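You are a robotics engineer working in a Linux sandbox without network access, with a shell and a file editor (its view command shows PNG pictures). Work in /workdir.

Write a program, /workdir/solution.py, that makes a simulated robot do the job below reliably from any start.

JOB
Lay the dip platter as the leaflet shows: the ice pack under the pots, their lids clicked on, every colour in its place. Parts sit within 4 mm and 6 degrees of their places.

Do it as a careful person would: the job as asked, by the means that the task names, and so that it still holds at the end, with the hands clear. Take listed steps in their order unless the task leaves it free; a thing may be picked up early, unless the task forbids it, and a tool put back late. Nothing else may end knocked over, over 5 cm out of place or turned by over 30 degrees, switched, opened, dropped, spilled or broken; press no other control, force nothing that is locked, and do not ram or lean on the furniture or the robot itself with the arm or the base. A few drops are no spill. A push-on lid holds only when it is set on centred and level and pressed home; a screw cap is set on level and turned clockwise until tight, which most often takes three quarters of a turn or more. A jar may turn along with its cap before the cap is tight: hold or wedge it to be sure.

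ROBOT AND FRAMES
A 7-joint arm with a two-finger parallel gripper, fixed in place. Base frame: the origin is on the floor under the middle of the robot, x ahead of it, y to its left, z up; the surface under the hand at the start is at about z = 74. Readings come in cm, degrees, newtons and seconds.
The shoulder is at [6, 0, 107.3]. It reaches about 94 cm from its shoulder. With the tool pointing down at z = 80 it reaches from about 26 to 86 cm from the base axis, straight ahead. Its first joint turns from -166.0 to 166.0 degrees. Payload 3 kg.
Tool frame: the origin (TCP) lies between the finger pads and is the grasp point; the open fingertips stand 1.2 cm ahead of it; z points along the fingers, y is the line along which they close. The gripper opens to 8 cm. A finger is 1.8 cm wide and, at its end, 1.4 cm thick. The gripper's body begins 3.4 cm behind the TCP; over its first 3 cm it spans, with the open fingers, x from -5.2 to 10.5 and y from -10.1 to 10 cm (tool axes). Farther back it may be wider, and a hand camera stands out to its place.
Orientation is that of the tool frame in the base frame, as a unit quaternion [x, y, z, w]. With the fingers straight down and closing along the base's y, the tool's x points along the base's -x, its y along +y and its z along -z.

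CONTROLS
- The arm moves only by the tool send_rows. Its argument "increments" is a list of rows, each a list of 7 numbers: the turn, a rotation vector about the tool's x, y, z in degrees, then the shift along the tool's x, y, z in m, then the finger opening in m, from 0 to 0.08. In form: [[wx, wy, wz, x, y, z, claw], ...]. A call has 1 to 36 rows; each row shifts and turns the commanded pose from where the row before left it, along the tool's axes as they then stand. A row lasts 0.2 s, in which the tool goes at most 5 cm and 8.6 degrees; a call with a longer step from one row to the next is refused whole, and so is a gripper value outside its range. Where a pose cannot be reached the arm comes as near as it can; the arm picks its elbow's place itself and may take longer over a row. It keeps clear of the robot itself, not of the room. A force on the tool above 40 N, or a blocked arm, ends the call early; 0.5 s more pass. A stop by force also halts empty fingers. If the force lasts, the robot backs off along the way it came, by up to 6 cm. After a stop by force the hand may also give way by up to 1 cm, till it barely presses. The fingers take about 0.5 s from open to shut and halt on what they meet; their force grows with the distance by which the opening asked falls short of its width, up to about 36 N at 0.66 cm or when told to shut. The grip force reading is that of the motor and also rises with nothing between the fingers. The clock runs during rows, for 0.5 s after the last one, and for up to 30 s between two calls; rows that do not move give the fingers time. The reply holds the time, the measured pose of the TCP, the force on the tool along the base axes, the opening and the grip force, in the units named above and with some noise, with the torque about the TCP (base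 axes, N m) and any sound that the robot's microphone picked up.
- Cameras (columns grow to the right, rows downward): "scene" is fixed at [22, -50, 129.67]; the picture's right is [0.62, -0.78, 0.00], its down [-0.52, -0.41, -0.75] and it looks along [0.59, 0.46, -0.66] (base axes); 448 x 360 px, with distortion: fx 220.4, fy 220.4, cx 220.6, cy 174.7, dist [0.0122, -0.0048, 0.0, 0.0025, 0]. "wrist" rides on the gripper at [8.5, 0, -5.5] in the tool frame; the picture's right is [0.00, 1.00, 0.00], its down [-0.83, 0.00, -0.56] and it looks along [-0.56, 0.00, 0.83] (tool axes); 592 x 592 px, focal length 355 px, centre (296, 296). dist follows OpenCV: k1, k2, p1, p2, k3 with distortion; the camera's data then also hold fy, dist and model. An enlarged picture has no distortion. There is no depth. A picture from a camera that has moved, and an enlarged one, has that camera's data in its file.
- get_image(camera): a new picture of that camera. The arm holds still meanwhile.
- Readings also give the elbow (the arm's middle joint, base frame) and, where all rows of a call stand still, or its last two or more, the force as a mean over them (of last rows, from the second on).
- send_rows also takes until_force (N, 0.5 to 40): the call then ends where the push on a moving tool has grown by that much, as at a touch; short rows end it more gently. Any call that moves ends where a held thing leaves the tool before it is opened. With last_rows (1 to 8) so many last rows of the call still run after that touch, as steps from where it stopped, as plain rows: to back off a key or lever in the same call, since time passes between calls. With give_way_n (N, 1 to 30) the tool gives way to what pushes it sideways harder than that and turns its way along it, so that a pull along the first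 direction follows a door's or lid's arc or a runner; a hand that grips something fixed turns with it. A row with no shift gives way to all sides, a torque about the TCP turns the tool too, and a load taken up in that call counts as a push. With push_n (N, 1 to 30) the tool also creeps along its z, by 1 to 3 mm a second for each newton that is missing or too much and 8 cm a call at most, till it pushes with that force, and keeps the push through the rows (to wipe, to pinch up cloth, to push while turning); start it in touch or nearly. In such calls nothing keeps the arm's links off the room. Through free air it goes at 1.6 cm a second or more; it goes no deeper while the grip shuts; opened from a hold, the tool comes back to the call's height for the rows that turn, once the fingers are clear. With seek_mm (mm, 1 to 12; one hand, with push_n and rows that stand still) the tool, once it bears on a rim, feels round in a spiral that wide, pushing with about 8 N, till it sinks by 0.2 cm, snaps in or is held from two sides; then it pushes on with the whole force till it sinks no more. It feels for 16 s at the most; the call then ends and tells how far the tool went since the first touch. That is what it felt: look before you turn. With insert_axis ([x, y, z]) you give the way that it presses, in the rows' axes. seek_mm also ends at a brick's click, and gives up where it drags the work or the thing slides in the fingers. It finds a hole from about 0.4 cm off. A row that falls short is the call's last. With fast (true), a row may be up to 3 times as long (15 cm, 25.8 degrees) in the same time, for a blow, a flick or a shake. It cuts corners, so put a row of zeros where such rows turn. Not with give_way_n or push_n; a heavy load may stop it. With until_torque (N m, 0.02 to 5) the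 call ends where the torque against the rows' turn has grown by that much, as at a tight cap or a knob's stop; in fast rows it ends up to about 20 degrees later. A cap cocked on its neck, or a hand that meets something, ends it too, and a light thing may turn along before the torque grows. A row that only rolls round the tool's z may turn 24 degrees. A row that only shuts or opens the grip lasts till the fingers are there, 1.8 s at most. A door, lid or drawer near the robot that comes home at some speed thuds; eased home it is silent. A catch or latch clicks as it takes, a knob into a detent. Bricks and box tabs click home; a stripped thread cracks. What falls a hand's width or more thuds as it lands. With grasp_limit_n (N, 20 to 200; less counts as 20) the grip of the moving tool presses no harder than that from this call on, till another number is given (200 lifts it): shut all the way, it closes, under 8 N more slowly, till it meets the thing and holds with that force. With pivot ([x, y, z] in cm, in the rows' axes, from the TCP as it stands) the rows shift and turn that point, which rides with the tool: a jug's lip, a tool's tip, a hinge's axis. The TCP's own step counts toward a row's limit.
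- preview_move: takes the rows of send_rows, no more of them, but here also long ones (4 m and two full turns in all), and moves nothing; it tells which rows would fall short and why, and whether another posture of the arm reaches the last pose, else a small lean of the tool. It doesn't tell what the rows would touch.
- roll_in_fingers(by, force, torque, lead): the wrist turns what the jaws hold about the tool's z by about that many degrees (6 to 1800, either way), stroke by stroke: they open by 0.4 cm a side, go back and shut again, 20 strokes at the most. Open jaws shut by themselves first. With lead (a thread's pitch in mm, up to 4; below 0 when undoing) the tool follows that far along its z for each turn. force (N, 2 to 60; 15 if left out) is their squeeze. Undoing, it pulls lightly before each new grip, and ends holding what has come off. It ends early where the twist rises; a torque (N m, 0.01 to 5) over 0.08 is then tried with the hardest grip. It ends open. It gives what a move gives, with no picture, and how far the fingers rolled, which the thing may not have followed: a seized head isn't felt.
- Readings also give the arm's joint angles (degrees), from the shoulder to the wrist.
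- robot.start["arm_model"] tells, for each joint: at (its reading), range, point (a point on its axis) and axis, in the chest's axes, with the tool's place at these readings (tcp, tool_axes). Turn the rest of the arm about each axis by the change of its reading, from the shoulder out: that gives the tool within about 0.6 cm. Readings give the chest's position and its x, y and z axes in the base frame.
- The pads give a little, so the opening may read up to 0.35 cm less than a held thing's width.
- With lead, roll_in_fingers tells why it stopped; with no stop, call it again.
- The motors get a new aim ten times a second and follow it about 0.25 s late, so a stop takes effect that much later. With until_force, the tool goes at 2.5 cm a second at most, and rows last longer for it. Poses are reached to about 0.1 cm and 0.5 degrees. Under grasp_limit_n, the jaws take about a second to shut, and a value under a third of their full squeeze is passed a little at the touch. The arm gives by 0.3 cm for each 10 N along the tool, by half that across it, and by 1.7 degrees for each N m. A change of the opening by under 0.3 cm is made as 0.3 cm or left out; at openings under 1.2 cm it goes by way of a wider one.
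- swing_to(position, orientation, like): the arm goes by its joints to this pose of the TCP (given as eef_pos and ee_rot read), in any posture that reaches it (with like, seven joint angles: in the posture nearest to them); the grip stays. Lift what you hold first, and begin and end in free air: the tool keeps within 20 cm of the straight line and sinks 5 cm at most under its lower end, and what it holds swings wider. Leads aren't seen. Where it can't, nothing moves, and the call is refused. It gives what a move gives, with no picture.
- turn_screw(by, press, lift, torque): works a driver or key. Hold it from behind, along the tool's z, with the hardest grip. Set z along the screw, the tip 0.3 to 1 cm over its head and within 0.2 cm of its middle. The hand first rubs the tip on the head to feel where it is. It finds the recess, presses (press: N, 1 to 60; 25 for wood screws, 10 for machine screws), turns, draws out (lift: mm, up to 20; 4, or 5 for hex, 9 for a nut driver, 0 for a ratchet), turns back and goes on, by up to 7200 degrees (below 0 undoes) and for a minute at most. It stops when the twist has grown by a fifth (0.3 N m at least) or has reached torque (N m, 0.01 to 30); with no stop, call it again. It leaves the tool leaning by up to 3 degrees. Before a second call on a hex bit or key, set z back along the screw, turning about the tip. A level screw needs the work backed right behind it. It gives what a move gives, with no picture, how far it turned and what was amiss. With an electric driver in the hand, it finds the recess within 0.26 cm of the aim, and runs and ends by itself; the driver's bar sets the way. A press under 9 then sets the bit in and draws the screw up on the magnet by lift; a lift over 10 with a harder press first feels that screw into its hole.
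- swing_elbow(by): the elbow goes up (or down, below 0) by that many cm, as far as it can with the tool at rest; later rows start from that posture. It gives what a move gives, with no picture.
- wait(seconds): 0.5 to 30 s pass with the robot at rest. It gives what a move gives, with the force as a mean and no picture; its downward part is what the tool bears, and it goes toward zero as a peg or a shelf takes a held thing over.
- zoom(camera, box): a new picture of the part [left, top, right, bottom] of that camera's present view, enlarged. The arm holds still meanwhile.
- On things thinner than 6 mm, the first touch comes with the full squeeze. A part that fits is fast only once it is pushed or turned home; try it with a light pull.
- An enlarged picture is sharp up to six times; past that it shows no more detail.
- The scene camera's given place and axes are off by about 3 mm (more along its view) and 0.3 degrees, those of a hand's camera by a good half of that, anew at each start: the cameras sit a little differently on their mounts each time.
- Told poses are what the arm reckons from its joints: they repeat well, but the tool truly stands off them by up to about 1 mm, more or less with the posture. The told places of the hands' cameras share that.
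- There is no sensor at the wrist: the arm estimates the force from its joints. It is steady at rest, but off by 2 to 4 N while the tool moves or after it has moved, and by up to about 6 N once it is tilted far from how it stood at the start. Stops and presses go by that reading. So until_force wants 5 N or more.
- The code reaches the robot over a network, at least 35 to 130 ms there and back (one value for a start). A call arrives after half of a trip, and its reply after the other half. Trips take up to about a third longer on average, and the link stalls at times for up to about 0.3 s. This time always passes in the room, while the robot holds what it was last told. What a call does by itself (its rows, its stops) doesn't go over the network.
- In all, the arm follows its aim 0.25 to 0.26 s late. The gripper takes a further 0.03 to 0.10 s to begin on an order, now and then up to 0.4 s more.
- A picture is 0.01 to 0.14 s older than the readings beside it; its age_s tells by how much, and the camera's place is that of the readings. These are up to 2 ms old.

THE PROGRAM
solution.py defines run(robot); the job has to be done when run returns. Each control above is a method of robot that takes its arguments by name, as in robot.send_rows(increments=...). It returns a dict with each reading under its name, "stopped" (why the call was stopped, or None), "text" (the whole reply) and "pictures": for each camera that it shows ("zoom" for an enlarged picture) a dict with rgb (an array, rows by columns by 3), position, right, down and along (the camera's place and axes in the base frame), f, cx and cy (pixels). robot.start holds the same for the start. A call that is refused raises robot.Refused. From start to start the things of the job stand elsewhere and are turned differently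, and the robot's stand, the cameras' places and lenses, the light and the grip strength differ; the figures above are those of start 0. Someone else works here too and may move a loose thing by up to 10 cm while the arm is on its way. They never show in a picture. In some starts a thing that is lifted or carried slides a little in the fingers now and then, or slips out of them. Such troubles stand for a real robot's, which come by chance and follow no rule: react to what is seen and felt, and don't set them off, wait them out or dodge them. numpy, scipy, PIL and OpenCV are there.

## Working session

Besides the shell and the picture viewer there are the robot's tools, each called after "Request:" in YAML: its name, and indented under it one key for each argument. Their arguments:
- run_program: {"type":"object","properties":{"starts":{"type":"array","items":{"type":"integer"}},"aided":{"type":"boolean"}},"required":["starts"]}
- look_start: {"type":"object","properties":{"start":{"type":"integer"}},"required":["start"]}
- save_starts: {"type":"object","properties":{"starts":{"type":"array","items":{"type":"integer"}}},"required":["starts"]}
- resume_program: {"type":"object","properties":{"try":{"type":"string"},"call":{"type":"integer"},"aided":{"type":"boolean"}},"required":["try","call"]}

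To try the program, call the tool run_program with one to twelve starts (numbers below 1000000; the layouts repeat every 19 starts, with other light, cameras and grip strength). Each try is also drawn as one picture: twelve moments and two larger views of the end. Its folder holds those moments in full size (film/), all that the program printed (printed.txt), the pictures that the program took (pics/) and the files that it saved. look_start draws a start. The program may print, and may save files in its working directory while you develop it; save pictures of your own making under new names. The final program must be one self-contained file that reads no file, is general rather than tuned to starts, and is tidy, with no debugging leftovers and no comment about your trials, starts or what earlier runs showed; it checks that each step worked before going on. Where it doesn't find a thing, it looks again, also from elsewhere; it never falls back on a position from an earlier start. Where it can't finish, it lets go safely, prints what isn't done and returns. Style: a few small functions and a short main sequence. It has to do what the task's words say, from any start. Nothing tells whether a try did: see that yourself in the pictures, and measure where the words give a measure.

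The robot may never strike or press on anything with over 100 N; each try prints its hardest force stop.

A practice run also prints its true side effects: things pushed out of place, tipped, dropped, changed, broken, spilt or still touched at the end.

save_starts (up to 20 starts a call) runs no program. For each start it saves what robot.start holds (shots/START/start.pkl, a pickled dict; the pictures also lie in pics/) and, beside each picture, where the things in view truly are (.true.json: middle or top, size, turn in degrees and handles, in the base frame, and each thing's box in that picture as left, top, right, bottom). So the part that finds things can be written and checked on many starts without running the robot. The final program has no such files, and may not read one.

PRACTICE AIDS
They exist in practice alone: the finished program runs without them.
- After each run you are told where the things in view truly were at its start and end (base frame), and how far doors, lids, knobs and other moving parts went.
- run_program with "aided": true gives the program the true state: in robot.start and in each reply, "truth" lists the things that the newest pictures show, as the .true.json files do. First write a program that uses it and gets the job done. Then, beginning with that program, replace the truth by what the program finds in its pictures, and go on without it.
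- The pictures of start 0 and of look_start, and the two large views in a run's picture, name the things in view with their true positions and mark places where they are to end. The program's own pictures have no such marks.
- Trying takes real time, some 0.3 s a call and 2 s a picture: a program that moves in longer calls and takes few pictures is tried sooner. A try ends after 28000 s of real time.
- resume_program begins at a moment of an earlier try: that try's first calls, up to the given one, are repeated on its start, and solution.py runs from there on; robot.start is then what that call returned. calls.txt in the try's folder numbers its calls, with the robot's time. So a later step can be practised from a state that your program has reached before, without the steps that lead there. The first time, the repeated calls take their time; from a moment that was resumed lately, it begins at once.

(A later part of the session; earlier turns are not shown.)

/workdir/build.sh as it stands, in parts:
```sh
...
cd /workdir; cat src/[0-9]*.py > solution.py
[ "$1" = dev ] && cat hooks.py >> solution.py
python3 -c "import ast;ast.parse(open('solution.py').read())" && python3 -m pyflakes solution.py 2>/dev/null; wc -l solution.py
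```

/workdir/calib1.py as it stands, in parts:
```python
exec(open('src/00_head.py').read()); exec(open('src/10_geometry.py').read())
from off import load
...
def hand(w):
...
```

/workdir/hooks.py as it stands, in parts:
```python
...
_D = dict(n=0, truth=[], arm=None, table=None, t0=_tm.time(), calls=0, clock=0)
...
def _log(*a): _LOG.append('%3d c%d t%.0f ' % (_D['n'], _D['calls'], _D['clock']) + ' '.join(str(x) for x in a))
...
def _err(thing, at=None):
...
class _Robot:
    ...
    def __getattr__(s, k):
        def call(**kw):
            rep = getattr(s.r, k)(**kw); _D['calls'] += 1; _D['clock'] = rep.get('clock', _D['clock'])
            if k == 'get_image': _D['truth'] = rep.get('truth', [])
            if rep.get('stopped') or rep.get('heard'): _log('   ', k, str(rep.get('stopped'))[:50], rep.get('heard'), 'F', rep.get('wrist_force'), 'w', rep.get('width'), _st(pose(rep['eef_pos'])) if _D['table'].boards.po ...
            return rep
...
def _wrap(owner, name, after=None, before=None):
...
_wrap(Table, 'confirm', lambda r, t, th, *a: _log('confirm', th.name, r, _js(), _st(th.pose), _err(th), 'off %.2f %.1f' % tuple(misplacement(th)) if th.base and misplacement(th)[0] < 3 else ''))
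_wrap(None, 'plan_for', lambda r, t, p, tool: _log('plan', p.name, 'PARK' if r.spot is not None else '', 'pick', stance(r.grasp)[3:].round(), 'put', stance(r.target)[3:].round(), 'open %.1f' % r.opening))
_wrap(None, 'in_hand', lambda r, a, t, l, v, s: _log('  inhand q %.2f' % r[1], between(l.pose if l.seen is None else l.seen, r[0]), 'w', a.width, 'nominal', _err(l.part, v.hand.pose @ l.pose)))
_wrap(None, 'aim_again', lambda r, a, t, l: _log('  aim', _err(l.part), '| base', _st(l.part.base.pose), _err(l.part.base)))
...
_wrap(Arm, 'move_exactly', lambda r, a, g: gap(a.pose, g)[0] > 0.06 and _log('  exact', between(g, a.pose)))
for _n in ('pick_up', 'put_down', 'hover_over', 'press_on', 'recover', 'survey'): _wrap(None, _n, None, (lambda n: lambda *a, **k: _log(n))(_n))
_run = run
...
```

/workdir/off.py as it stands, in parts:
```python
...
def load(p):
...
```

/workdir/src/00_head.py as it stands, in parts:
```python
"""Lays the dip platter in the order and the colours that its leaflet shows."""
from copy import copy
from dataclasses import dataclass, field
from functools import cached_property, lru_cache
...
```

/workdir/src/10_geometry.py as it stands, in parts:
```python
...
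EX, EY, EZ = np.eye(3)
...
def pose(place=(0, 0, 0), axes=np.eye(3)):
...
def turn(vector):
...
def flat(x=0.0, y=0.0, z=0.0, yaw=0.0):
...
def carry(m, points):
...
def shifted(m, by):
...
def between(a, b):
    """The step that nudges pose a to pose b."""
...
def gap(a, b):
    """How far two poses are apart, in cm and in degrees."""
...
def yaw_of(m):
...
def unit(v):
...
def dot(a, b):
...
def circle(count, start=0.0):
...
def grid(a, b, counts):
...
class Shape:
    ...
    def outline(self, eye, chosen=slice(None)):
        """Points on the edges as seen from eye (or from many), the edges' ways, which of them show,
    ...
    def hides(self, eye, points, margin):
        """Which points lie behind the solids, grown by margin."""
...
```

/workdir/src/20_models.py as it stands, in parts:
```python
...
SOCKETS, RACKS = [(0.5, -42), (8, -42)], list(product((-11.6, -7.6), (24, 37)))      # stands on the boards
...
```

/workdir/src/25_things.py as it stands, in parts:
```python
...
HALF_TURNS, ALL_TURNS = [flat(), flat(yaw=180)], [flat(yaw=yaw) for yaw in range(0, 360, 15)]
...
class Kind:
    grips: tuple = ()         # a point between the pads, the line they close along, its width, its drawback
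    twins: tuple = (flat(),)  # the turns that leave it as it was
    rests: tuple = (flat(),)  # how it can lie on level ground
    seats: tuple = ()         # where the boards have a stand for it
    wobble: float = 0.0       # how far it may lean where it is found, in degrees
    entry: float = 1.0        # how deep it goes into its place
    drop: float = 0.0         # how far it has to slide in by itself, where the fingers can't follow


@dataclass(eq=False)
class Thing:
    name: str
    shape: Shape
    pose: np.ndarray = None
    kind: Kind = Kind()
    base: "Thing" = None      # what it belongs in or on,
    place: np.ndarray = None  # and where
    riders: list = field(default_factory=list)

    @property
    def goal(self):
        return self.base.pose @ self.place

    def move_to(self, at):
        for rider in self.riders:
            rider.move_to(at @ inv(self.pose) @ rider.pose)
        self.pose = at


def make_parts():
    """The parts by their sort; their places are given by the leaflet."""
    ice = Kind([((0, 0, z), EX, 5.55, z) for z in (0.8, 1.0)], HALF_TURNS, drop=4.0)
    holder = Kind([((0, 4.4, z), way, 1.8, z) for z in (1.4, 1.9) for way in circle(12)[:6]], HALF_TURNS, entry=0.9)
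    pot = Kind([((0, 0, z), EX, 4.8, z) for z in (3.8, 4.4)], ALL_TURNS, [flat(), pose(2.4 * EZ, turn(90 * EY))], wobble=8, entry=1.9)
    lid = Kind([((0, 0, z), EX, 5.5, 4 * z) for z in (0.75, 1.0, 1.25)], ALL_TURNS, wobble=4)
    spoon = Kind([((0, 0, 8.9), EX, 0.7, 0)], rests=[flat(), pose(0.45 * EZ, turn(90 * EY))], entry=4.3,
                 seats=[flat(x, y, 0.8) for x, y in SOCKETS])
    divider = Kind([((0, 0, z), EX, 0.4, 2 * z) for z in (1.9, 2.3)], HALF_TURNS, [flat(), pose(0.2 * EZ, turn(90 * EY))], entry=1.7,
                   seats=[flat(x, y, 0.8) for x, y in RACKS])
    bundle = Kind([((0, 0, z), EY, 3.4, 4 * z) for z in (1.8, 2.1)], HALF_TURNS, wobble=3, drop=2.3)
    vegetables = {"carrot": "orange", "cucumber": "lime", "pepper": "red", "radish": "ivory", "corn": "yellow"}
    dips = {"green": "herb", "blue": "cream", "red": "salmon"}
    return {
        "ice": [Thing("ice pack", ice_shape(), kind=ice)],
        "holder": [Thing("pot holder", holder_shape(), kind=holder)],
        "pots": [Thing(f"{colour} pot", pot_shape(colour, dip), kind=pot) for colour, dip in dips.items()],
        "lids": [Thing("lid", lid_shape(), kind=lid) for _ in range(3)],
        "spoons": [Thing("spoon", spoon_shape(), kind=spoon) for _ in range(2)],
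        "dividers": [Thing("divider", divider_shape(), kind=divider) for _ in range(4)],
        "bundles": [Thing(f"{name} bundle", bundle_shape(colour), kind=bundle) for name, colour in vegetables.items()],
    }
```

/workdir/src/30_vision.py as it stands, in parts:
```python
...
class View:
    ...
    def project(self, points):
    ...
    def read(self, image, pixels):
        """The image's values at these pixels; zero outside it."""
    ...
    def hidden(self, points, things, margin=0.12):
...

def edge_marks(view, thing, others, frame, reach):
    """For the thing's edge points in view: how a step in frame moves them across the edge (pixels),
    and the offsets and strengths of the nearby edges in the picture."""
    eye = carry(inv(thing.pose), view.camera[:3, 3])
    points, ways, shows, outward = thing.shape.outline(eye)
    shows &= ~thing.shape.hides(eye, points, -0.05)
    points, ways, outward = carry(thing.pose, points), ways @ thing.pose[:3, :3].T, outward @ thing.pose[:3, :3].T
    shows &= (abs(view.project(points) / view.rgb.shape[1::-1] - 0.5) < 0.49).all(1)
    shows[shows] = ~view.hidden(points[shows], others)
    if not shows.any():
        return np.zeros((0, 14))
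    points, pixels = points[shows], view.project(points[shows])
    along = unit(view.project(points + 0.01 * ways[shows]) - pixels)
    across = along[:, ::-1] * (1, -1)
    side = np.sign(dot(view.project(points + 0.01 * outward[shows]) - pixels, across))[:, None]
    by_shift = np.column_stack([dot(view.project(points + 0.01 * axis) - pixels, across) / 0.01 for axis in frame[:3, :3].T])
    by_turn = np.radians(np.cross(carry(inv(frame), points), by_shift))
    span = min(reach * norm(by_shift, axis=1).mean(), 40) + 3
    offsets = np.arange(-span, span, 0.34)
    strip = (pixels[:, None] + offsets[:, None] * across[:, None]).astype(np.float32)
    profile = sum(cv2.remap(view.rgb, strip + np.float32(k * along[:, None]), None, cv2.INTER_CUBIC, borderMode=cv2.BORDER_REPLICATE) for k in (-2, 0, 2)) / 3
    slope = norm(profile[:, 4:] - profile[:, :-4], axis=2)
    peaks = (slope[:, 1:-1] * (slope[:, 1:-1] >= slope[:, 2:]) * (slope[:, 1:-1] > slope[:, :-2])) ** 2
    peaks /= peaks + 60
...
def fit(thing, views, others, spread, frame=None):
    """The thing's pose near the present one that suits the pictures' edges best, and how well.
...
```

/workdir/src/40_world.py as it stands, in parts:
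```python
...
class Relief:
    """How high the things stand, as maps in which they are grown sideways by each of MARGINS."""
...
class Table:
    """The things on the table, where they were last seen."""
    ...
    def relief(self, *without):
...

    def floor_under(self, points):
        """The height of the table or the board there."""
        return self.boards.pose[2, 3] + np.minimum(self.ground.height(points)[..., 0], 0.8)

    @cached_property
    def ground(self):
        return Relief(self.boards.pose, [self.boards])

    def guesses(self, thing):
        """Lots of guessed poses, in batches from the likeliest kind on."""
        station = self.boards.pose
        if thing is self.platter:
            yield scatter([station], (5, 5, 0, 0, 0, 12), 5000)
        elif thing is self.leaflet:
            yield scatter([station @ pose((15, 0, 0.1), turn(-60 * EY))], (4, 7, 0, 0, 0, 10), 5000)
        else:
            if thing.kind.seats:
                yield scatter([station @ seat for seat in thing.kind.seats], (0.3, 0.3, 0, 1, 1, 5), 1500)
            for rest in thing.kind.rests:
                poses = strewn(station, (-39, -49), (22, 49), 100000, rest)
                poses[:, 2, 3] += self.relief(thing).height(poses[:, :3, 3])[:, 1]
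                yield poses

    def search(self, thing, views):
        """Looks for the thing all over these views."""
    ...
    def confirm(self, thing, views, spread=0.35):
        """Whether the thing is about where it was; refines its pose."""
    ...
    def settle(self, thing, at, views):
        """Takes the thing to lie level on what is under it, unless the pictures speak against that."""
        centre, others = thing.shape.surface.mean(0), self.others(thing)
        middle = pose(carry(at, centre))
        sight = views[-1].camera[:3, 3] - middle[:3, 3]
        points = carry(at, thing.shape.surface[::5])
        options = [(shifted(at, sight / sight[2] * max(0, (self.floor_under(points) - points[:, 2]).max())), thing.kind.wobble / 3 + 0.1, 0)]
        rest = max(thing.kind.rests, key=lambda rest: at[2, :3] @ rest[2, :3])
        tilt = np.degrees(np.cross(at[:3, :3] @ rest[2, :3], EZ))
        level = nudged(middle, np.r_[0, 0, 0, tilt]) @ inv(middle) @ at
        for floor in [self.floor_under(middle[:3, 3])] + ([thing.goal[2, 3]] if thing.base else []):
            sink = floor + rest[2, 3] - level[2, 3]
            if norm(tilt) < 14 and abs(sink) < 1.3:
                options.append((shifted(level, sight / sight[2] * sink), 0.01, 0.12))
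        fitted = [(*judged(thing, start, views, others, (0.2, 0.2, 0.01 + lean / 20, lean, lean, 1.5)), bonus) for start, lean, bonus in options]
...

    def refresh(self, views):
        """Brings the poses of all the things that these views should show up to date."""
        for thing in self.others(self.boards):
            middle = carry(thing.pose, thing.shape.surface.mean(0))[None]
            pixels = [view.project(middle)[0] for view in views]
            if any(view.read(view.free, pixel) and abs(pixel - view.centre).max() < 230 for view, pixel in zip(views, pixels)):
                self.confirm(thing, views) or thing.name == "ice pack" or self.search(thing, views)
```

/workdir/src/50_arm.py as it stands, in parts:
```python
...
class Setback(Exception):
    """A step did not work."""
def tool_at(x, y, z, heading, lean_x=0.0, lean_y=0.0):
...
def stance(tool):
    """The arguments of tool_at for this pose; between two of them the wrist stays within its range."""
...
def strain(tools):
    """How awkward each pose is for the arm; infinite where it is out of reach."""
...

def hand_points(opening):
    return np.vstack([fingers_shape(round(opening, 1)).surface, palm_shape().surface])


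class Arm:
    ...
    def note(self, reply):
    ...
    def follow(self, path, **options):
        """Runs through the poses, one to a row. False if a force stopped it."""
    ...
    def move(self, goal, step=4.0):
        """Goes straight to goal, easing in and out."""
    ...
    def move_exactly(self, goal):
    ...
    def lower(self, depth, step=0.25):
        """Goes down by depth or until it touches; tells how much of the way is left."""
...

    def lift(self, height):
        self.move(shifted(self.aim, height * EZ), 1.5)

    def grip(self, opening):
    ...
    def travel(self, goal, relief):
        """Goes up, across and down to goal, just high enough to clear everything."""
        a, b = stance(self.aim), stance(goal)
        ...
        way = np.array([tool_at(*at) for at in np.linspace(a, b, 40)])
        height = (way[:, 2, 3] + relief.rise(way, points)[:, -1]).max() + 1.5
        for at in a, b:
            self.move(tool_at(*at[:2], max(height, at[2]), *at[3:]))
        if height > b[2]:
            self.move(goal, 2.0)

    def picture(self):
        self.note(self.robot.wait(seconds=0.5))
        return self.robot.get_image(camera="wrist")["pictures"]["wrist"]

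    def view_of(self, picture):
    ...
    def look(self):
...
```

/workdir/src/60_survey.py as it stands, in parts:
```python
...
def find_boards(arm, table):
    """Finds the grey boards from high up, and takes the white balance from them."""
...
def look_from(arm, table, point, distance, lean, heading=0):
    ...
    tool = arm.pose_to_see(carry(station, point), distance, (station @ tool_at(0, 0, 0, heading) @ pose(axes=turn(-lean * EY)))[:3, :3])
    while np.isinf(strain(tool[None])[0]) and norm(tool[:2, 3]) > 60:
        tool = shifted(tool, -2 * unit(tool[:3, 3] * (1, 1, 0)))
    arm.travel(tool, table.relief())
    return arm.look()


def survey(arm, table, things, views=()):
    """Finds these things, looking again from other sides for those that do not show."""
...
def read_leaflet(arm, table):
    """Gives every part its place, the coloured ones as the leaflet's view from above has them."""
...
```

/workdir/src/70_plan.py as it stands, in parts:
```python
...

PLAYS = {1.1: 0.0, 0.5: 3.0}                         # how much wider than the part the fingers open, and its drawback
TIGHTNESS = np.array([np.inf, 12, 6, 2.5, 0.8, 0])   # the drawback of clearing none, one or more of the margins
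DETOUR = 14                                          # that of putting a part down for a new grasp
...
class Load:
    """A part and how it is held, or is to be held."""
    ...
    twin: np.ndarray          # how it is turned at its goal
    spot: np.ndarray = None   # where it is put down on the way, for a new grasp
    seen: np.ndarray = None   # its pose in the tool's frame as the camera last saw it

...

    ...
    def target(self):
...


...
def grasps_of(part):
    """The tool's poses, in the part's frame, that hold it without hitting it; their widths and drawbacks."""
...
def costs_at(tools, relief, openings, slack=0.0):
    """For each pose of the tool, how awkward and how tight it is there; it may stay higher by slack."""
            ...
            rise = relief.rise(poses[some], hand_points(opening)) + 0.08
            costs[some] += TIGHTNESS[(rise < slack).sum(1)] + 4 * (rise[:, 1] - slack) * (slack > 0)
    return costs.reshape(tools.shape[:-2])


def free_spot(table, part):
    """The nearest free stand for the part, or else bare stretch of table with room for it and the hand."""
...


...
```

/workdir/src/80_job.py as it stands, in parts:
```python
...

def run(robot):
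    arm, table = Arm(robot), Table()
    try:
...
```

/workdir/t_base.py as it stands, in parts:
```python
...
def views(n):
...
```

View /workdir/view/m.png

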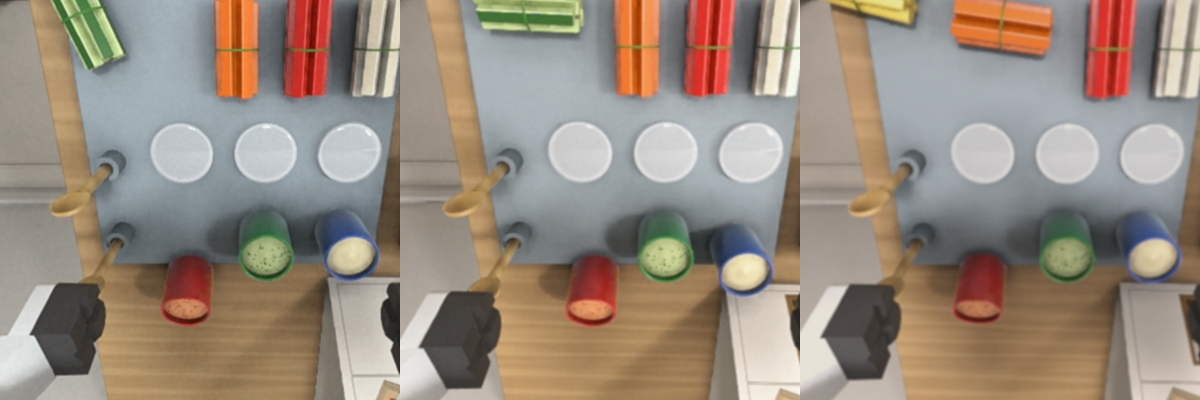

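```bash
cd /workdir && cat > t_far.py <<'EOF'
exec(open('t_base.py').read())
def table_of(n):
    f=f'/tmp/tb{n}.pkl'; tb=Table(); L,V,S=views(n)
    if os.path.exists(f):
        for t,p in zip(tb.things,pickle.load(open(f,'rb'))): t.pose=p
    else:
        tb.boards.pose=S; vs=[V[k] for k in ('high1','left','plat','right','front')]
        for t in tb.things[1:]:
            if not tb.search(t,vs): print('MISSING',t.name)
        pickle.dump([t.pose for t in tb.things],open(f,'wb'))
    global look_from
    look_from=lambda *a: V['leaf']
    read_leaflet(None,tb)
    return tb,S
if __name__=='__main__' and len(sys.argv)==1:
  for n in (25,27,29):
    tb,S=table_of(n); pot=[p for p in tb.parts['pots'] if 'red' in p.name][0]; sp=sorted(tb.parts['spoons'],key=lambda t:(inv(S)@t.pose)[0,3])
    print(n-19,(inv(S)@pot.pose)[:3,3],(inv(S)@pot.pose)[:3,2])
    grasps,widths,_=grasps_of(pot); tools=(pot.pose@np.array(pot.kind.twins)[:,None]@grasps)
    print('  reachable',np.isfinite(strain(tools.reshape(-1,4,4))).sum())
    op=[p for p in tb.parts['pots'] if p is not pot]
    for lab,wo in (('all',[]),('no pots',op),('no far',op+sp[1:]),('no spoons',op+sp)):
        c=costs_at(tools,tb.relief(pot,*wo),widths+0.8); i=np.unravel_index(c.argmin(),c.shape)
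        print('  ',lab,np.isfinite(c).sum(),'best %.1f'%c.min(),stance(inv(S)@tools[i])[3:].round(),'rel %.0f'%np.degrees(np.arccos(-grasps[i[1]][2,2])),'strain %.1f'%strain(tools[i][None])[0])
EOF
OMP_NUM_THREADS=1 python3 t_far.py; cat t_reach.py | head -40
```

```text
6 [ 12.59 -35.55   0.52] [0.3  0.   0.95]
  reachable 180
   all 8 best 7.7 [144. -28. -18.] rel 45 strain 6.9
   no pots 62 best 6.4 [-36. -28. -18.] rel 45 strain 5.6
   no far 114 best 3.1 [-23. -15. -17.] rel 38 strain 3.1
   no spoons 120 best 3.1 [-23. -15. -17.] rel 38 strain 3.1
8 [ 12.37 -35.08   0.65] [0.32 0.03 0.95]
  reachable 108
   all 0 best inf [-185.   -2.   19.] rel 0 strain inf
   no pots 12 best 18.1 [138. -45. -24.] rel 60 strain 17.3
   no far 58 best 6.9 [ -4.  -6. -34.] rel 53 strain 6.9
   no spoons 58 best 6.9 [ -4.  -6. -34.] rel 53 strain 6.9
10 [ 11.98 -36.18   0.81] [ 0.38 -0.    0.92]
  reachable 30
   all 0 best inf [-58.   0.  23.] rel 0 strain inf
   no pots 0 best inf [-58.   0.  23.] rel 0 strain inf
   no far 8 best 15.9 [-202.  -28.  -39.] rel 68 strain 15.9
   no spoons 8 best 15.8 [-202.  -28.  -39.] rel 68 strain 15.8
exec(open('t_base.py').read())
for l in range(19):
    S=get(19+l)['S']; T=truth(l); out=[]
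    for t in T:
        d=np.hypot(t['centre'][0]-6,t['centre'][1])
        if d>81 and 'holder' not in t['name']: out.append('%s %.1f tilt %d az %.0f at %s'%(name_of(t),d,t['tilt'],np.degrees(np.arctan2(t['centre'][1],t['centre'][0]-6)),carry(inv(S),t['centre'])))
    print(l,S[:2,3],round(yaw_of(S)),out)
S=get(29)['S']; tb=Table(); tb.boards.pose=S; tb.platter.pose=S; ice=tb.parts['ice'][0]; ice.pose=S@flat(-1.4,30.5,0.8); h=tb.parts['holder'][0]; h.pose=S@flat(7.4,30.5,1.8)
g,w,d=grasps_of(ice); print(len(g)); R=tb.relief(ice)
for at in (ice.pose,S@flat(5,0,0.8)):
    tools=at@g; ok=np.isfinite(strain(tools)); print(R.rise(tools[ok],hand_points(6.2)),strain(tools[ok]))
```

```bash
cd /workdir && cp -r src src_v1 && python3 - <<'EOF'
def sub(p, *pairs):
    s=open(p).read()
    for a,b in pairs:
        assert a in s, (p,a); s=s.replace(a,b)
    open(p,'w').write(s)
sub('src/00_head.py',("from copy import copy\n","from contextlib import suppress\nfrom copy import copy\n"))
sub('src/25_things.py',
("""    rests: tuple = (flat(),)  # how it can lie on level ground
""","""    rests: tuple = (flat(),)  # how it can lie on level ground
    stands: tuple = (flat(),) # how it may be put down there
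"""),
("""    pot = Kind([((0, 0, z), EX, 4.8, z) for z in (3.8, 4.4)], ALL_TURNS, [flat(), pose(2.4 * EZ, turn(90 * EY))], wobble=8, entry=1.9)
""","""    pot = Kind([((0, 0, z), EX, 4.8, z) for z in (3.8, 4.4)], ALL_TURNS, [flat(), pose(2.4 * EZ, turn(90 * EY))],
               [flat(), *(pose(0.62 * EZ, turn(lean * EX)) for lean in (-15, 15))], wobble=8, entry=1.9)
"""),
("""    spoon = Kind([((0, 0, 8.9), EX, 0.7, 0)], rests=[flat(), pose(0.45 * EZ, turn(90 * EY))], entry=4.3,
                 seats=[flat(x, y, 0.8) for x, y in SOCKETS])
""","""    lying = [pose((-side * 5.6, 0, 0.45), turn(side * 90 * EY)) for side in (1, -1)]
    spoon = Kind([((0, 0, 8.9), EX, 0.7, 0), ((0, 0, 9.4), EY, 2.4, 3)], rests=[flat(), *lying], stands=lying, entry=4.3,
                 seats=[flat(x, y, 0.8) for x, y in SOCKETS])
"""),
("""    bundle = Kind([((0, 0, z), EY, 3.4, 4 * z) for z in (1.8, 2.1)], HALF_TURNS, wobble=3, drop=2.3)
""","""    bundle = Kind([*(((0, 0, z), EY, 3.35, 4 * z) for z in (1.8, 2.1)), ((0, 0, 1.8), EX, 7.0, 9)], HALF_TURNS, wobble=3, drop=2.3)
"""))
sub('src/30_vision.py',
("""def edge_marks(view, thing, others, frame, reach):
    \"\"\"For the thing's edge points in view: how a step in frame moves them across the edge (pixels),
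    and the offsets and strengths of the nearby edges in the picture.\"\"\"
    eye = carry(inv(thing.pose), view.camera[:3, 3])
    points, ways, shows, outward = thing.shape.outline(eye)
    shows &= ~thing.shape.hides(eye, points, -0.05)
    points, ways, outward = carry(thing.pose, points), ways @ thing.pose[:3, :3].T, outward @ thing.pose[:3, :3].T
    shows &= (abs(view.project(points) / view.rgb.shape[1::-1] - 0.5) < 0.49).all(1)
    shows[shows] = ~view.hidden(points[shows], others)
    if not shows.any():
        return np.zeros((0, 14))
    points, pixels = points[shows], view.project(points[shows])
    along = unit(view.project(points + 0.01 * ways[shows]) - pixels)
    across = along[:, ::-1] * (1, -1)
    side = np.sign(dot(view.project(points + 0.01 * outward[shows]) - pixels, across))[:, None]
""","""def edges_in_view(view, thing, others):
    \"\"\"The thing's edge points that the view shows, their ways along and out, and their share of all that face it.\"\"\"
    eye, axes = carry(inv(thing.pose), view.camera[:3, 3]), thing.pose[:3, :3]
    points, ways, facing, outward = thing.shape.outline(eye)
    facing &= ~thing.shape.hides(eye, points, -0.05)
    points = carry(thing.pose, points)
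    shows = facing & (abs(view.project(points) / view.rgb.shape[1::-1] - 0.5) < 0.49).all(1)
    shows[shows] = ~view.hidden(points[shows], others)
    return points[shows], ways[shows] @ axes.T, outward[shows] @ axes.T, shows.sum() / max(facing.sum(), 1)


def edge_marks(view, thing, others, frame, reach):
    \"\"\"For the thing's edge points in view: how a step in frame moves them across the edge (pixels),
    and the offsets and strengths of the nearby edges in the picture.\"\"\"
    points, ways, outward, _ = edges_in_view(view, thing, others)
    if not len(points):
        return np.zeros((0, 14))
    pixels = view.project(points)
    along = unit(view.project(points + 0.01 * ways) - pixels)
    across = along[:, ::-1] * (1, -1)
    side = np.sign(dot(view.project(points + 0.01 * outward) - pixels, across))[:, None]
"""))
s=open('src/40_world.py').read()
a=s.index("    def floor_under"); b=s.index("    def guesses")
s=s[:a]+'''    def floor_under(self, points):
        """The height of the table, the board or the platter's floor there."""
        table, raised = self.boards.pose[2, 3], False
        for thing in [thing for thing in (self.boards, self.platter) if thing.pose is not None]:
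            inside = carry(inv(thing.pose), np.atleast_2d(points) * (1, 1, 0) + (table + 0.4) * EZ)
            raised |= thing.shape.hides(inside, inside, 0)
        return table + 0.8 * raised

'''+s[b:]
s=s.replace("""        options = [(shifted(at, sight / sight[2] * max(0, (self.floor_under(points) - points[:, 2]).max())), thing.kind.wobble / 3 + 0.1, 0)]
        rest = max(thing.kind.rests, key=lambda rest: at[2, :3] @ rest[2, :3])
""","""        floors = self.floor_under(points) if thing.kind.grips else np.full(len(points), self.boards.pose[2, 3])
        options = [(shifted(at, sight / sight[2] * max(0, (floors - points[:, 2]).max())), thing.kind.wobble / 3 + 0.1, 0)]
        rest = max((rest @ twin for rest, twin in product(thing.kind.rests, thing.kind.twins)), key=lambda rest: at[2, :3] @ rest[2, :3])
""").replace("for floor in [self.floor_under(middle[:3, 3])] + (","for floor in [np.median(floors)] + (")
a=s.index("    def refresh")
s=s[:a]+'''    def refresh(self, views):
        """Brings the poses of the things that these views should show up to date; gives those that are gone."""
        gone = []
        for thing in self.others(self.boards):
            if max(edges_in_view(view, thing, [view.hand, *self.others(thing)])[-1] for view in views) > 0.4:
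                if not (self.confirm(thing, views) or self.search(thing, views)):
                    gone.append(thing)
        return gone
'''
open('src/40_world.py','w').write(s)
sub('src/50_arm.py',
("""def hand_points(opening):""","""def within_reach(tool):
    \"\"\"The pose, drawn in towards the robot if it is too far off.\"\"\"
    while np.isinf(strain(tool[None])[0]) and norm(tool[:2, 3]) > 60:
        tool = shifted(tool, -0.5 * unit(tool[:3, 3] * (1, 1, 0)))
    return tool


def hand_points(opening):"""),
("""    def lift(self, height):
        self.move(shifted(self.aim, height * EZ), 1.5)
""","""    def feel_in(self):
        \"\"\"Feels round for the way down where the held part bears on a rim; tells how far it sank.\"\"\"
        height = self.pose[2, 3]
        self.follow([self.aim] * 2, push_n=9, seek_mm=4, insert_axis=(-self.aim[2, :3]).tolist())
        self.aim = self.pose
        return height - self.pose[2, 3]

    def lift(self, height):
        self.move(within_reach(shifted(self.aim, height * EZ)), 1.5)
"""),
("""        height = (way[:, 2, 3] + relief.rise(way, points)[:, -1]).max() + 1.5
        for at in a, b:
            self.move(tool_at(*at[:2], max(height, at[2]), *at[3:]))
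""","""        height = (way[:, 2, 3] + relief.rise(way, points)[:, -1]).max() + 1.5
        for at in a, b:
            self.move(within_reach(tool_at(*at[:2], max(height, at[2]), *at[3:])))
"""),
("""        self.note(self.robot.wait(seconds=0.5))
""","""        self.note(self.robot.wait(seconds=0.5))
        self.aim = self.pose
"""))
sub('src/60_survey.py',
("""    while np.isinf(strain(tool[None])[0]) and norm(tool[:2, 3]) > 60:
        tool = shifted(tool, -2 * unit(tool[:3, 3] * (1, 1, 0)))
    arm.travel(tool, table.relief())
""","""    with suppress(Setback):
        arm.travel(within_reach(tool), table.relief())
"""))
s=open('src/70_plan.py').read()
s=s.replace("PLAYS = {1.1: 0.0, 0.5: 3.0}  ","PLAYS = {1.0: 0.0, 0.5: 3.0}  ")
s=s.replace("""    seen: np.ndarray = None   # its pose""","""    aside: bool = False       # whether it is only moved out of the way
    seen: np.ndarray = None   # its pose""").replace("# where it is put down on the way, for a new grasp","# where it is put down, if not in its place")
a=s.index("def free_spot")
s=s[:a]+'''def spots_for(table, part):
    """Where the part may be put down for a while: the spot, its turns there, how far it may drop, the drawback."""
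    station, others = table.boards.pose, table.others(part)
    seats = [station @ seat for seat in part.kind.seats]
    spots = [(seat, np.array(part.kind.twins), 0, DETOUR) for seat in seats if all(gap(seat, other.pose)[0] > 2 for other in table.others())]
    bare = np.array([station @ pose(place) for place in grid((-31, -36, 0), (-20, 36, 0), (5, 25, 1))])
    room = np.vstack([radius * circle(24) for radius in np.linspace(0, 5 + np.ptp(part.shape.surface, axis=0).max() / 2, 7)])
    crowded, distance = Relief(station, others).rise(bare, room)[:, -1], norm(bare[:, :2, 3], axis=1)
    spot = bare[np.argmin(norm(bare[:, :2, 3] - part.pose[:2, 3], axis=1) + 100 * crowded + 10 * np.maximum(50 - distance, 0))]
    for k, stand in enumerate(part.kind.stands):
        spots.append((spot, np.array(ALL_TURNS) @ stand, is_thin(part, stand), DETOUR + 8 * (bool(seats) or k > 0)))
    return spots


def is_thin(part, at):
    """Whether it lies so flat that the fingertips meet the ground before they are well round it."""
    return np.ptp(carry(at, part.shape.surface)[:, 2]) < 1.2


def plan_for(table, part, tool, aside=False, ignore=None):
    """The best grasp that takes the part to its place, or to a free spot if that is much easier; or None."""
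    grasps, widths, drawbacks = grasps_of(part)
    twins, relief, thin = np.array(part.kind.twins), table.relief(part, ignore), is_thin(part, part.pose)
    tools = part.pose @ twins[:, None] @ grasps
    picks = np.array([costs_at(tools, relief, widths + play, thin) + cost for play, cost in PLAYS.items()])
    picks = (picks + 0.3 * norm(tools[..., :3, :3] - tool[:3, :3], axis=(2, 3)) + drawbacks).reshape(-1, len(grasps))
    usable = np.flatnonzero(np.isfinite(picks.min(0)))
    best, lowest = None, np.inf
    for spot, turns, slack, cost in [(None, twins, part.kind.drop, 0)] * (not aside) + spots_for(table, part):
        if picks.min() + cost < lowest:
            puts = costs_at((part.goal if spot is None else spot) @ turns[:, None] @ grasps[usable], relief, widths[usable] + 0.6, slack)
            totals = picks.min(0)[usable] + puts.min(0) + cost
            k, grasp = totals.argmin(), usable[totals.argmin()]
            play, twin = divmod(picks[:, grasp].argmin(), len(twins))
            if totals[k] < lowest:
                lowest, opening = totals[k], widths[grasp] + list(PLAYS)[play]
                at = shifted(tools[twin, grasp], thin * relief.rise(tools[twin, [grasp]], hand_points(opening))[0, 0] * EZ)
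                best = Load(part, inv(at) @ part.pose, widths[grasp], opening, turns[puts[:, k].argmin()] @ inv(twins[twin]), spot, aside)
    return best


def next_load(table, waiting, tool):
    """The plan for the first of these parts that can be grasped, else for a loose one that is in the way."""
    for part in waiting:
        if load := plan_for(table, part, tool):
            return load
    loose = [thing for thing in table.others() if thing.base and thing not in thing.base.riders]
    for part, other in product(waiting, loose):
        if other is not part and gap(part.pose, other.pose)[0] < 16 and plan_for(table, part, tool, ignore=other):
            if load := plan_for(table, other, tool, aside=True):
                return load
    raise Setback("no grasp is free")
'''
s=s.replace("4 * (rise[:, 1] - slack) * (slack > 0)","4 * np.maximum(rise[:, 1], 0) * (slack > 0)")
open('src/70_plan.py','w').write(s)
open('src/80_job.py','w').write('''

# ---------------------------------------------------------------- handling one part

HOVER = 7.0                                   # how far over its work the hand stops to look
SLIDE = np.array([0.35, 0.04, 0.3, 1, 5, 1])  # how a part may shift and turn in the fingers


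def hover_over(arm, table, load):
    """Goes over the part until it shows where it is expected; gives the plan for it as it lies."""
    for _ in range(4):
        over = shifted(load.grasp, HOVER * EZ)
        arm.opening = max(load.opening, 4.0)
        arm.travel(within_reach(over), table.relief())
        if not table.confirm(load.part, [arm.look()], 0.5):
            raise Setback("it is not where it was")
        if not (load := plan_for(table, load.part, arm.pose, load.aside)):
            raise Setback("no grasp is free")
        if (gap(over, shifted(load.grasp, HOVER * EZ)) < (2.0, 20)).all():
            return load
    raise Setback("it does not keep still")


def in_hand(load, view, near, spread):
    """The held part's pose in the tool's frame as the view shows it, and how surely."""
    tool = view.hand.pose
    at, share = fit(Thing(load.part.name, load.part.shape, tool @ near), [view], [], spread, tool)
    return inv(tool) @ at, share


def pick_up(arm, table, load):
    arm.opening = load.opening
    arm.move_exactly(shifted(load.grasp, 3.0 * EZ))
    if arm.lower(3.0, 0.4) > 0.4:
        raise Setback("the fingers met something")
    arm.grip(0.0)
    if abs(arm.width - load.width) > 0.35:
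        arm.grip(load.opening)
        raise Setback("the fingers did not close on it")
    load.pose = shifted(load.pose, (inv(arm.pose) @ load.grasp)[:3, 3] * (1, 0, 1))
    load.seen, _ = in_hand(load, arm.look(), load.pose, SLIDE / 4)
    for thing in table.things:
        thing.riders = [rider for rider in thing.riders if rider is not load.part]
    arm.load, arm.heard = load, ""
    arm.lift(load.part.kind.entry + 1)


def find_base(table, part, view):
    """Sees where exactly the thing is that the part belongs in or on."""
    at, share = fit(part.base, [view], table.others(part.base), (0.2, 0.2, 0.01, 0.01, 0.01, 0.5))
    if share > table.SURE:
        part.base.move_to(at)
    return share > table.SURE


def aim_again(arm, table, load):
    """Sees whether the part has slid in the fingers, and where its place is."""
    view = arm.look()
    (_, still), (seen, slid) = (in_hand(load, view, load.seen, spread) for spread in (SLIDE / 30, SLIDE))
    if slid > still + 0.06:
        load.pose, load.seen = seen @ inv(load.seen) @ load.pose, seen
    load.part.pose = view.hand.pose @ load.pose
    if load.spot is None and not find_base(table, load.part, view):
        raise Setback("its place has moved")


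def put_down(arm, table, load):
    """Lowers the part into its place or onto its spot, and lets go once it is in."""
    entry, relief = load.part.kind.entry, table.relief(load.part)

    def lowest():
        rise = max(0, relief.rise(load.target[None], hand_points(load.width + 0.6))[0, 1] + 0.05)
        return shifted(load.target, rise * EZ), rise == 0

    for _ in range(3):
        arm.travel(within_reach(shifted(lowest()[0], (entry + 4.5) * EZ)), relief)
        aim_again(arm, table, load)
        tool, seats = lowest()
        arm.move_exactly(shifted(tool, (entry + 0.6) * EZ))
        left = arm.lower(entry + 0.6 + 0.1 * seats)
        if left > 0.45 * entry and seats:
            left -= arm.feel_in()
        if left < 0.45 * entry:
            return let_go(arm, load)
        arm.lift(entry + 2)
    raise Setback("it does not go in")


def let_go(arm, load):
    arm.load = None
    arm.grip(min(load.width + 0.6, 8.0))
    load.part.pose = load.target @ load.pose
    arm.lift(HOVER)


def misplacement(part):
    """How far the part is from its place, in cm and in degrees."""
    middle = pose(part.shape.surface.mean(0))
    if len(part.kind.twins) in (1, len(ALL_TURNS)):
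        return gap(part.pose @ middle, part.goal @ middle)[0], np.degrees(norm(part.pose[:3, 2] - part.goal[:3, 2]))
    return min((gap(part.pose @ twin @ middle, part.goal @ middle) for twin in part.kind.twins), key=lambda off: off[1])


def in_place(part):
    """A part that is let drop has room to lie off its place; the others are held there once they are in."""
    far, angle = misplacement(part)
    return far < (0.3 if part.kind.drop else 0.5) and angle < 5


def check(arm, table, part):
    view = arm.look()
    if not table.confirm(part, [view], 0.25):
        raise Setback("it is not where it was put")
    if misplacement(part)[0] < 3:
        find_base(table, part, view)


def hover_tips(arm, table, part):
    """Brings the nearly shut fingertips over the middle of the part's top and looks at it; gives their pose on it."""
    def on_top():
        return carry(part.pose, part.shape.surface[:, 2].max() * EZ) + 1.2 * EZ

    tools = np.array([tool_at(*on_top(), yaw_of(part.pose) + heading) for heading in range(0, 360, 15)])
    tool = tools[np.argmin(costs_at(tools, table.relief(part), 1.0) + 0.3 * norm(tools - arm.pose, axis=(1, 2)))]
    arm.opening = 1.0
    arm.travel(shifted(tool, HOVER * EZ), table.relief())
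    return pose(on_top(), tool[:3, :3])


def touch(arm, tool):
    arm.move_exactly(shifted(tool, 0.8 * EZ))
    arm.lower(1.6, 0.2)


def press_on(arm, table, lid):
    """Presses the lid with the fingertips until it clicks."""
    tool, idle = hover_tips(arm, table, lid), arm.force[2]
    touch(arm, tool)
    for _ in range(10):
        if "snap" in arm.heard or arm.force[2] - idle > 29:
            break
        arm.follow([shifted(arm.aim, -0.25 * EZ)])
    arm.lift(HOVER)
    if "snap" not in arm.heard:
        raise Setback("it did not click on")


def draw_home(arm, table, part):
    """Draws a part that lies loose in its compartment to the middle, with the fingertips on top of it."""
    tool = hover_tips(arm, table, part)
    check(arm, table, part)
    if not in_place(part):
        middle = part.shape.surface.mean(0)
        stroke = (carry(part.goal, middle) - carry(part.pose, middle)) * (1, 1, 0)
        stroke += part.kind.rolls * part.pose[:3, 1] * (stroke @ part.pose[:3, 1])
        touch(arm, pose(carry(part.pose, middle) * (1, 1, 0) + tool[2, 3] * EZ - stroke / 4, tool[:3, :3]))
        arm.follow([shifted(arm.aim, stroke * min(k, 5) / 5) for k in range(8)], push_n=5)
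        arm.aim = arm.pose
        arm.lift(HOVER)
        part.pose = part.goal
        check(arm, table, part)


# ---------------------------------------------------------------- the job

def put_aside(arm, table, load):
    """Puts what the hand holds on the handiest free spot."""
    options, relief = [], table.relief(load.part)
    for spot, turns, slack, cost in spots_for(table, load.part):
        costs = cost + costs_at(spot @ turns @ inv(load.pose), relief, load.width + 0.6, slack)
        options.append((costs.min(), spot, turns[costs.argmin()]))
    _, load.spot, load.twin = min(options, key=lambda option: option[0])
    put_down(arm, table, load)


def recover(arm, table, part):
    """Frees the hand and sees where the part, its place and their neighbours are now."""
    if arm.load:
        put_aside(arm, table, arm.load)
    arm.grip(min(arm.width + 0.4, 8.0))
    arm.lift(HOVER)
    point = carry(inv(table.boards.pose), carry(part.pose, part.shape.surface.mean(0))) * (1, 1, 0) + 2 * EZ
    arm.opening = 8.0
    views = [look_from(arm, table, point, 26, -10, heading) for heading in (-40, 40)]
    if not (table.confirm(part, views) or table.search(part, views)):
        survey(arm, table, [part])
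    gone = table.refresh(views) + table.refresh([look_from(arm, table, (0, 0, 2), 30, -12)])
    if gone:
        with suppress(Setback):
            survey(arm, table, gone)


def lay(arm, table, load):
    """Carries out the plan; tells whether the part is then laid."""
    load = hover_over(arm, table, load)
    pick_up(arm, table, load)
    put_down(arm, table, load)
    check(arm, table, load.part)
    if in_place(load.part) and load.part.kind.clicks:
        press_on(arm, table, load.part)


def lay_all(arm, table, parts):
    """Lays the parts of one step, and sets right what goes wrong on the way."""
    troubled = None
    for _ in range(len(parts) + 10):
        part = troubled
        try:
            if troubled:
                recover(arm, table, troubled)
            waiting = [part for part in parts if not in_place(part) or part is troubled and part.kind.clicks]
            for part in parts:
                if part not in waiting + part.base.riders:
                    part.base.riders.append(part)
            if not waiting:
                return
            part, troubled = waiting[0], None
            if part.kind.drop and misplacement(part)[0] < 1.6:
                draw_home(arm, table, part)
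            else:
                load = next_load(table, waiting, arm.pose)
                part = load.part
                lay(arm, table, load)
        except Setback as setback:
            print(f"{part.name}: {setback}")
            troubled = part
    raise Setback(f"the {part.name} could not be laid")


def look_over(arm, table):
    """Looks at the platter from two sides; gives the parts that are out of place."""
    arm.grip(8.0)
    middle = carry(inv(table.boards.pose), table.platter.pose[:3, 3] + 3 * EZ)
    gone = table.refresh([look_from(arm, table, middle + (0, y, 0), 24, -20) for y in (6, -6)])
    if gone:
        with suppress(Setback):
            survey(arm, table, gone)
    return [part for part in sum(table.parts.values(), []) if not in_place(part)]


def run(robot):
    arm, table = Arm(robot), Table()
    try:
        views = find_boards(arm, table)
        survey(arm, table, table.things[1:], views[1:2])
        read_leaflet(arm, table)
        for _ in range(3):
            for parts in table.parts.values():
                lay_all(arm, table, parts)
            if not look_over(arm, table):
                return print("The platter is laid.")
        raise Setback("parts keep leaving their places")
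    except (Setback, robot.Refused) as setback:
        print(f"Not finished: {setback}.")
''')
sub('src/25_things.py',
("""where the fingers can't follow
""","""where the fingers can't follow
    rolls: bool = False       # about its x
    clicks: bool = False
"""),("ALL_TURNS, wobble=4)","ALL_TURNS, wobble=4, clicks=True)"),("wobble=3, drop=2.3)","wobble=3, drop=2.3, rolls=True)"))
sub('hooks.py',
("_wrap(None, 'plan_for', lambda r, t, p, tool: _log('plan', p.name, 'PARK' if r.spot is not None else '', 'pick', stance(r.grasp)[3:].round(), 'put', stance(r.target)[3:].round(), 'open %.1f' % r.opening))",
 "_wrap(None, 'plan_for', lambda r, t, p, *a, **k: _log('plan', p.name, *(['NONE'] if r is None else ['PARK' if r.spot is not None else '', 'pick', stance(r.grasp)[3:].round(), 'put', stance(r.target)[3:].round(), 'open %.1f' % r.opening])))"),
("_wrap(None, 'in_hand', lambda r, a, t, l, v, s: _log('  inhand q %.2f' % r[1], between(l.pose if l.seen is None else l.seen, r[0]), 'w', a.width, 'nominal', _err(l.part, v.hand.pose @ l.pose)))",
 "_wrap(None, 'in_hand', lambda r, l, v, near, s: _log('  inhand q %.2f' % r[1], between(near, r[0]), 'w', _D['arm'].width, 'nominal', _err(l.part, v.hand.pose @ l.pose)))\n_wrap(Arm, 'feel_in', lambda r, a: _log('  FEEL sank %.2f' % r, _D['text'][:160].replace('\\n', ' ')))\n_wrap(None, 'check', lambda r, a, t, p: _log('CHECK', p.name, 'off %.2f %.1f' % tuple(misplacement(p))))"),
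("            if k == 'get_image':","            _D['text'] = rep.get('text', '')\n            if k == 'get_image':"),
("('pick_up', 'put_down', 'hover_over', 'press_on', 'recover', 'survey')","('press_on', 'recover', 'survey', 'draw_home', 'look_over', 'put_aside')"),
("def run(robot):\n    try:","for _n in ('pick_up', 'put_down', 'hover_over'): _wrap(None, _n)\ndef run(robot):\n    try:"))
EOF
./build.sh dev
cat > t_plan.py <<'EOF'
__name__='x'; exec(open('t_far.py').read())
for n in map(int,sys.argv[1:]):
    tb,S=table_of(n); t0=time.time(); print(n-19)
    for parts in tb.parts.values():
        waiting=list(parts)
        for _ in range(len(parts)+4):
            if not waiting: break
            try: ld=next_load(tb,waiting,tool_at(0,0,0,0))
            except Setback as x: print('   FAIL',waiting[0].name,x); break
            part=ld.part; a=stance(ld.grasp); b=stance(ld.target)
            ca=costs_at(ld.grasp[None],tb.relief(part),ld.opening,is_thin(part,part.pose))[0]; cb=costs_at(ld.target[None],tb.relief(part),ld.width+.6,part.kind.drop if ld.spot is None else 1)[0]
            if ld.spot is not None or ca+cb>12+4*part.kind.drop or abs(ld.width-part.kind.grips[0][2])>0.1: print('  %-16s'%part.name,(inv(S)@part.pose)[:3,3],'%s w %.1f pick h %.0f l %.0f c %.1f put h %.0f l %.0f c %.1f'%('PARK' if ld.spot is not None else '',ld.width,a[3],norm(a[4:]),ca,b[3],norm(b[4:]),cb))
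            part.pose=ld.target@ld.pose
            if ld.spot is None: waiting.remove(part); part.base.riders.append(part)
    print('   %.0fs'%(time.time()-t0))
EOF
(OMP_NUM_THREADS=1 python3 t_plan.py 19 20 21 22 23 24 25 26 27 > /tmp/a.txt 2>&1 &  OMP_NUM_THREADS=1 python3 t_plan.py 28 29 30 31 32 33 34 35 36 37 > /tmp/b.txt 2>&1; wait); cat /tmp/a.txt /tmp/b.txt | tr '\n' '~' | sed 's/~   \([0-9]*s\)~/ \1~/g' | tr '~' '\n'
```

```text
1349 solution.py
Traceback (most recent call last):
  File "/workdir/t_plan.py", line 1, in <module>
    __name__='x'; exec(open('t_far.py').read())
                  



^^^^^^^^^^^^^^^^^^^^^^^^^
  File "<string>", line 1, in <module>
  File "<string>", line 1, in <module>
  File "<string>", line 2, in <module>
  File "/workdir/src/25_things.py", line 22, in <module>
    @dataclass(eq=False)
     








^^^^^^^^^^
    return _process_class(cls, init, repr, eq, order, unsafe_hash,
                          frozen, match_args, kw_only, slots,
                          weakref_slot)
    and _is_type(type, cls, dataclasses, dataclasses.KW_ONLY,
        







^^^^^^^^^^^^^^^^^^^^^^^^^^^^^^^^^^^^^^^^^^^^^
                 _is_kw_only))):
                 ^^^^^^^^^^^^
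    ns = sys.modules.get(cls.__module__).__dict__
         ^^^^^^^^^^^^^^^^^^^^^^^^^^^^^^^^^^^^^^^^
AttributeError: 'NoneType' object has no attribute '__dict__'. Did you mean: '__dir__'?
Traceback (most recent call last):
  File "/workdir/t_plan.py", line 1, in <module>
    __name__='x'; exec(open('t_far.py').read())
                  



^^^^^^^^^^^^^^^^^^^^^^^^^
  File "<string>", line 1, in <module>
  File "<string>", line 1, in <module>
  File "<string>", line 2, in <module>
  File "/workdir/src/25_things.py", line 22, in <module>
    @dataclass(eq=False)
     








^^^^^^^^^^
    return _process_class(cls, init, repr, eq, order, unsafe_hash,
                          frozen, match_args, kw_only, slots,
                          weakref_slot)
    and _is_type(type, cls, dataclasses, dataclasses.KW_ONLY,
        







^^^^^^^^^^^^^^^^^^^^^^^^^^^^^^^^^^^^^^^^^^^^^
                 _is_kw_only))):
                 ^^^^^^^^^^^^
    ns = sys.modules.get(cls.__module__).__dict__
         ^^^^^^^^^^^^^^^^^^^^^^^^^^^^^^^^^^^^^^^^
AttributeError: 'NoneType' object has no attribute '__dict__'. Did you mean: '__dir__'?
```

```bash
cd /workdir && sed -i 's/    base: "Thing" = None      #/    base: object = None       #/' src/25_things.py && sed -i "s/__name__='x'; //" t_plan.py && (OMP_NUM_THREADS=1 python3 t_plan.py 19 20 21 22 23 24 25 26 27 > /tmp/a.txt 2>&1 &  OMP_NUM_THREADS=1 python3 t_plan.py 28 29 30 31 32 33 34 35 36 37 > /tmp/b.txt 2>&1; wait); cat /tmp/a.txt /tmp/b.txt | tr '\n' '~' | sed 's/~   \([0-9]*s\)~/ \1~/g' | tr '~' '\n' | tail -70
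```

```text
Still running in the background as job /tmp/bash_jobs.1000/7a0e1ca716c7 (pid 3793).
```

```bash
cd /workdir; ps aux | grep t_plan | grep -v grep | cut -c1-120; cat /tmp/a.txt /tmp/b.txt | tail -40; ls -la /tmp/tb*.pkl | wc -l
```

```text
  ice pack         [-31.  15.   0.] PARK w 5.5 pick h 45 l 0 c 0.0 put h 45 l 0 c 0.0
  ice pack         [-31.  15.   0.] PARK w 5.5 pick h 45 l 0 c 0.0 put h 45 l 0 c 0.0
  ice pack         [-31.  15.   0.] PARK w 5.5 pick h 45 l 0 c 0.0 put h 45 l 0 c 0.0
  ice pack         [-31.  15.   0.] PARK w 5.5 pick h 45 l 0 c 0.0 put h 45 l 0 c 0.0
   24s
14
  ice pack         [-1.43 30.57  0.8 ] PARK w 5.5 pick h 90 l 0 c 12.2 put h 30 l 0 c 0.0
  ice pack         [-31.  15.   0.] PARK w 5.5 pick h 30 l 0 c 0.0 put h 30 l 0 c 0.0
  ice pack         [-31.  15.   0.] PARK w 5.5 pick h 30 l 0 c 0.0 put h 30 l 0 c 0.0
  ice pack         [-31.  15.   0.] PARK w 5.5 pick h 30 l 0 c 0.0 put h 30 l 0 c 0.0
  ice pack         [-31.  15.   0.] PARK w 5.5 pick h 30 l 0 c 0.0 put h 30 l 0 c 0.0
   23s
15
  ice pack         [-1.31 30.43  0.8 ] PARK w 5.5 pick h 90 l 0 c 12.2 put h 30 l 0 c 0.0
  ice pack         [-31.  15.   0.] PARK w 5.5 pick h 30 l 0 c 0.0 put h 30 l 0 c 0.0
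  ice pack         [-31.  15.   0.] PARK w 5.5 pick h 30 l 0 c 0.0 put h 30 l 0 c 0.0
  ice pack         [-31.  15.   0.] PARK w 5.5 pick h 30 l 0 c 0.0 put h 30 l 0 c 0.0
  ice pack         [-31.  15.   0.] PARK w 5.5 pick h 30 l 0 c 0.0 put h 30 l 0 c 0.0
   24s
16
  ice pack         [-1.36 30.47  0.8 ] PARK w 5.5 pick h 90 l 0 c 12.1 put h 45 l 0 c 0.0
  ice pack         [-31.  15.   0.] PARK w 5.5 pick h 45 l 0 c 0.0 put h 45 l 0 c 0.0
  ice pack         [-31.  15.   0.] PARK w 5.5 pick h 45 l 0 c 0.0 put h 45 l 0 c 0.0
  ice pack         [-31.  15.   0.] PARK w 5.5 pick h 45 l 0 c 0.0 put h 45 l 0 c 0.0
  ice pack         [-31.  15.   0.] PARK w 5.5 pick h 45 l 0 c 0.0 put h 45 l 0 c 0.0
   22s
17
  ice pack         [-1.49 30.5   0.8 ] PARK w 5.5 pick h 90 l 0 c 12.1 put h 45 l 0 c 0.0
  ice pack         [-31.  15.   0.] PARK w 5.5 pick h 45 l 0 c 0.0 put h 45 l 0 c 0.0
  ice pack         [-31.  15.   0.] PARK w 5.5 pick h 45 l 0 c 0.0 put h 45 l 0 c 0.0
  ice pack         [-31.  15.   0.] PARK w 5.5 pick h 45 l 0 c 0.0 put h 45 l 0 c 0.0
  ice pack         [-31.  15.   0.] PARK w 5.5 pick h 45 l 0 c 0.0 put h 45 l 0 c 0.0
   21s
18
  ice pack         [-1.4  30.53  0.8 ] PARK w 5.5 pick h 90 l 0 c 12.2 put h 30 l 0 c 0.0
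  ice pack         [-31.  15.   0.] PARK w 5.5 pick h 30 l 0 c 0.0 put h 30 l 0 c 0.0
  ice pack         [-31.  15.   0.] PARK w 5.5 pick h 30 l 0 c 0.0 put h 30 l 0 c 0.0
  ice pack         [-31.  15.   0.] PARK w 5.5 pick h 30 l 0 c 0.0 put h 30 l 0 c 0.0
  ice pack         [-31.  15.   0.] PARK w 5.5 pick h 30 l 0 c 0.0 put h 30 l 0 c 0.0
   21s
19
```

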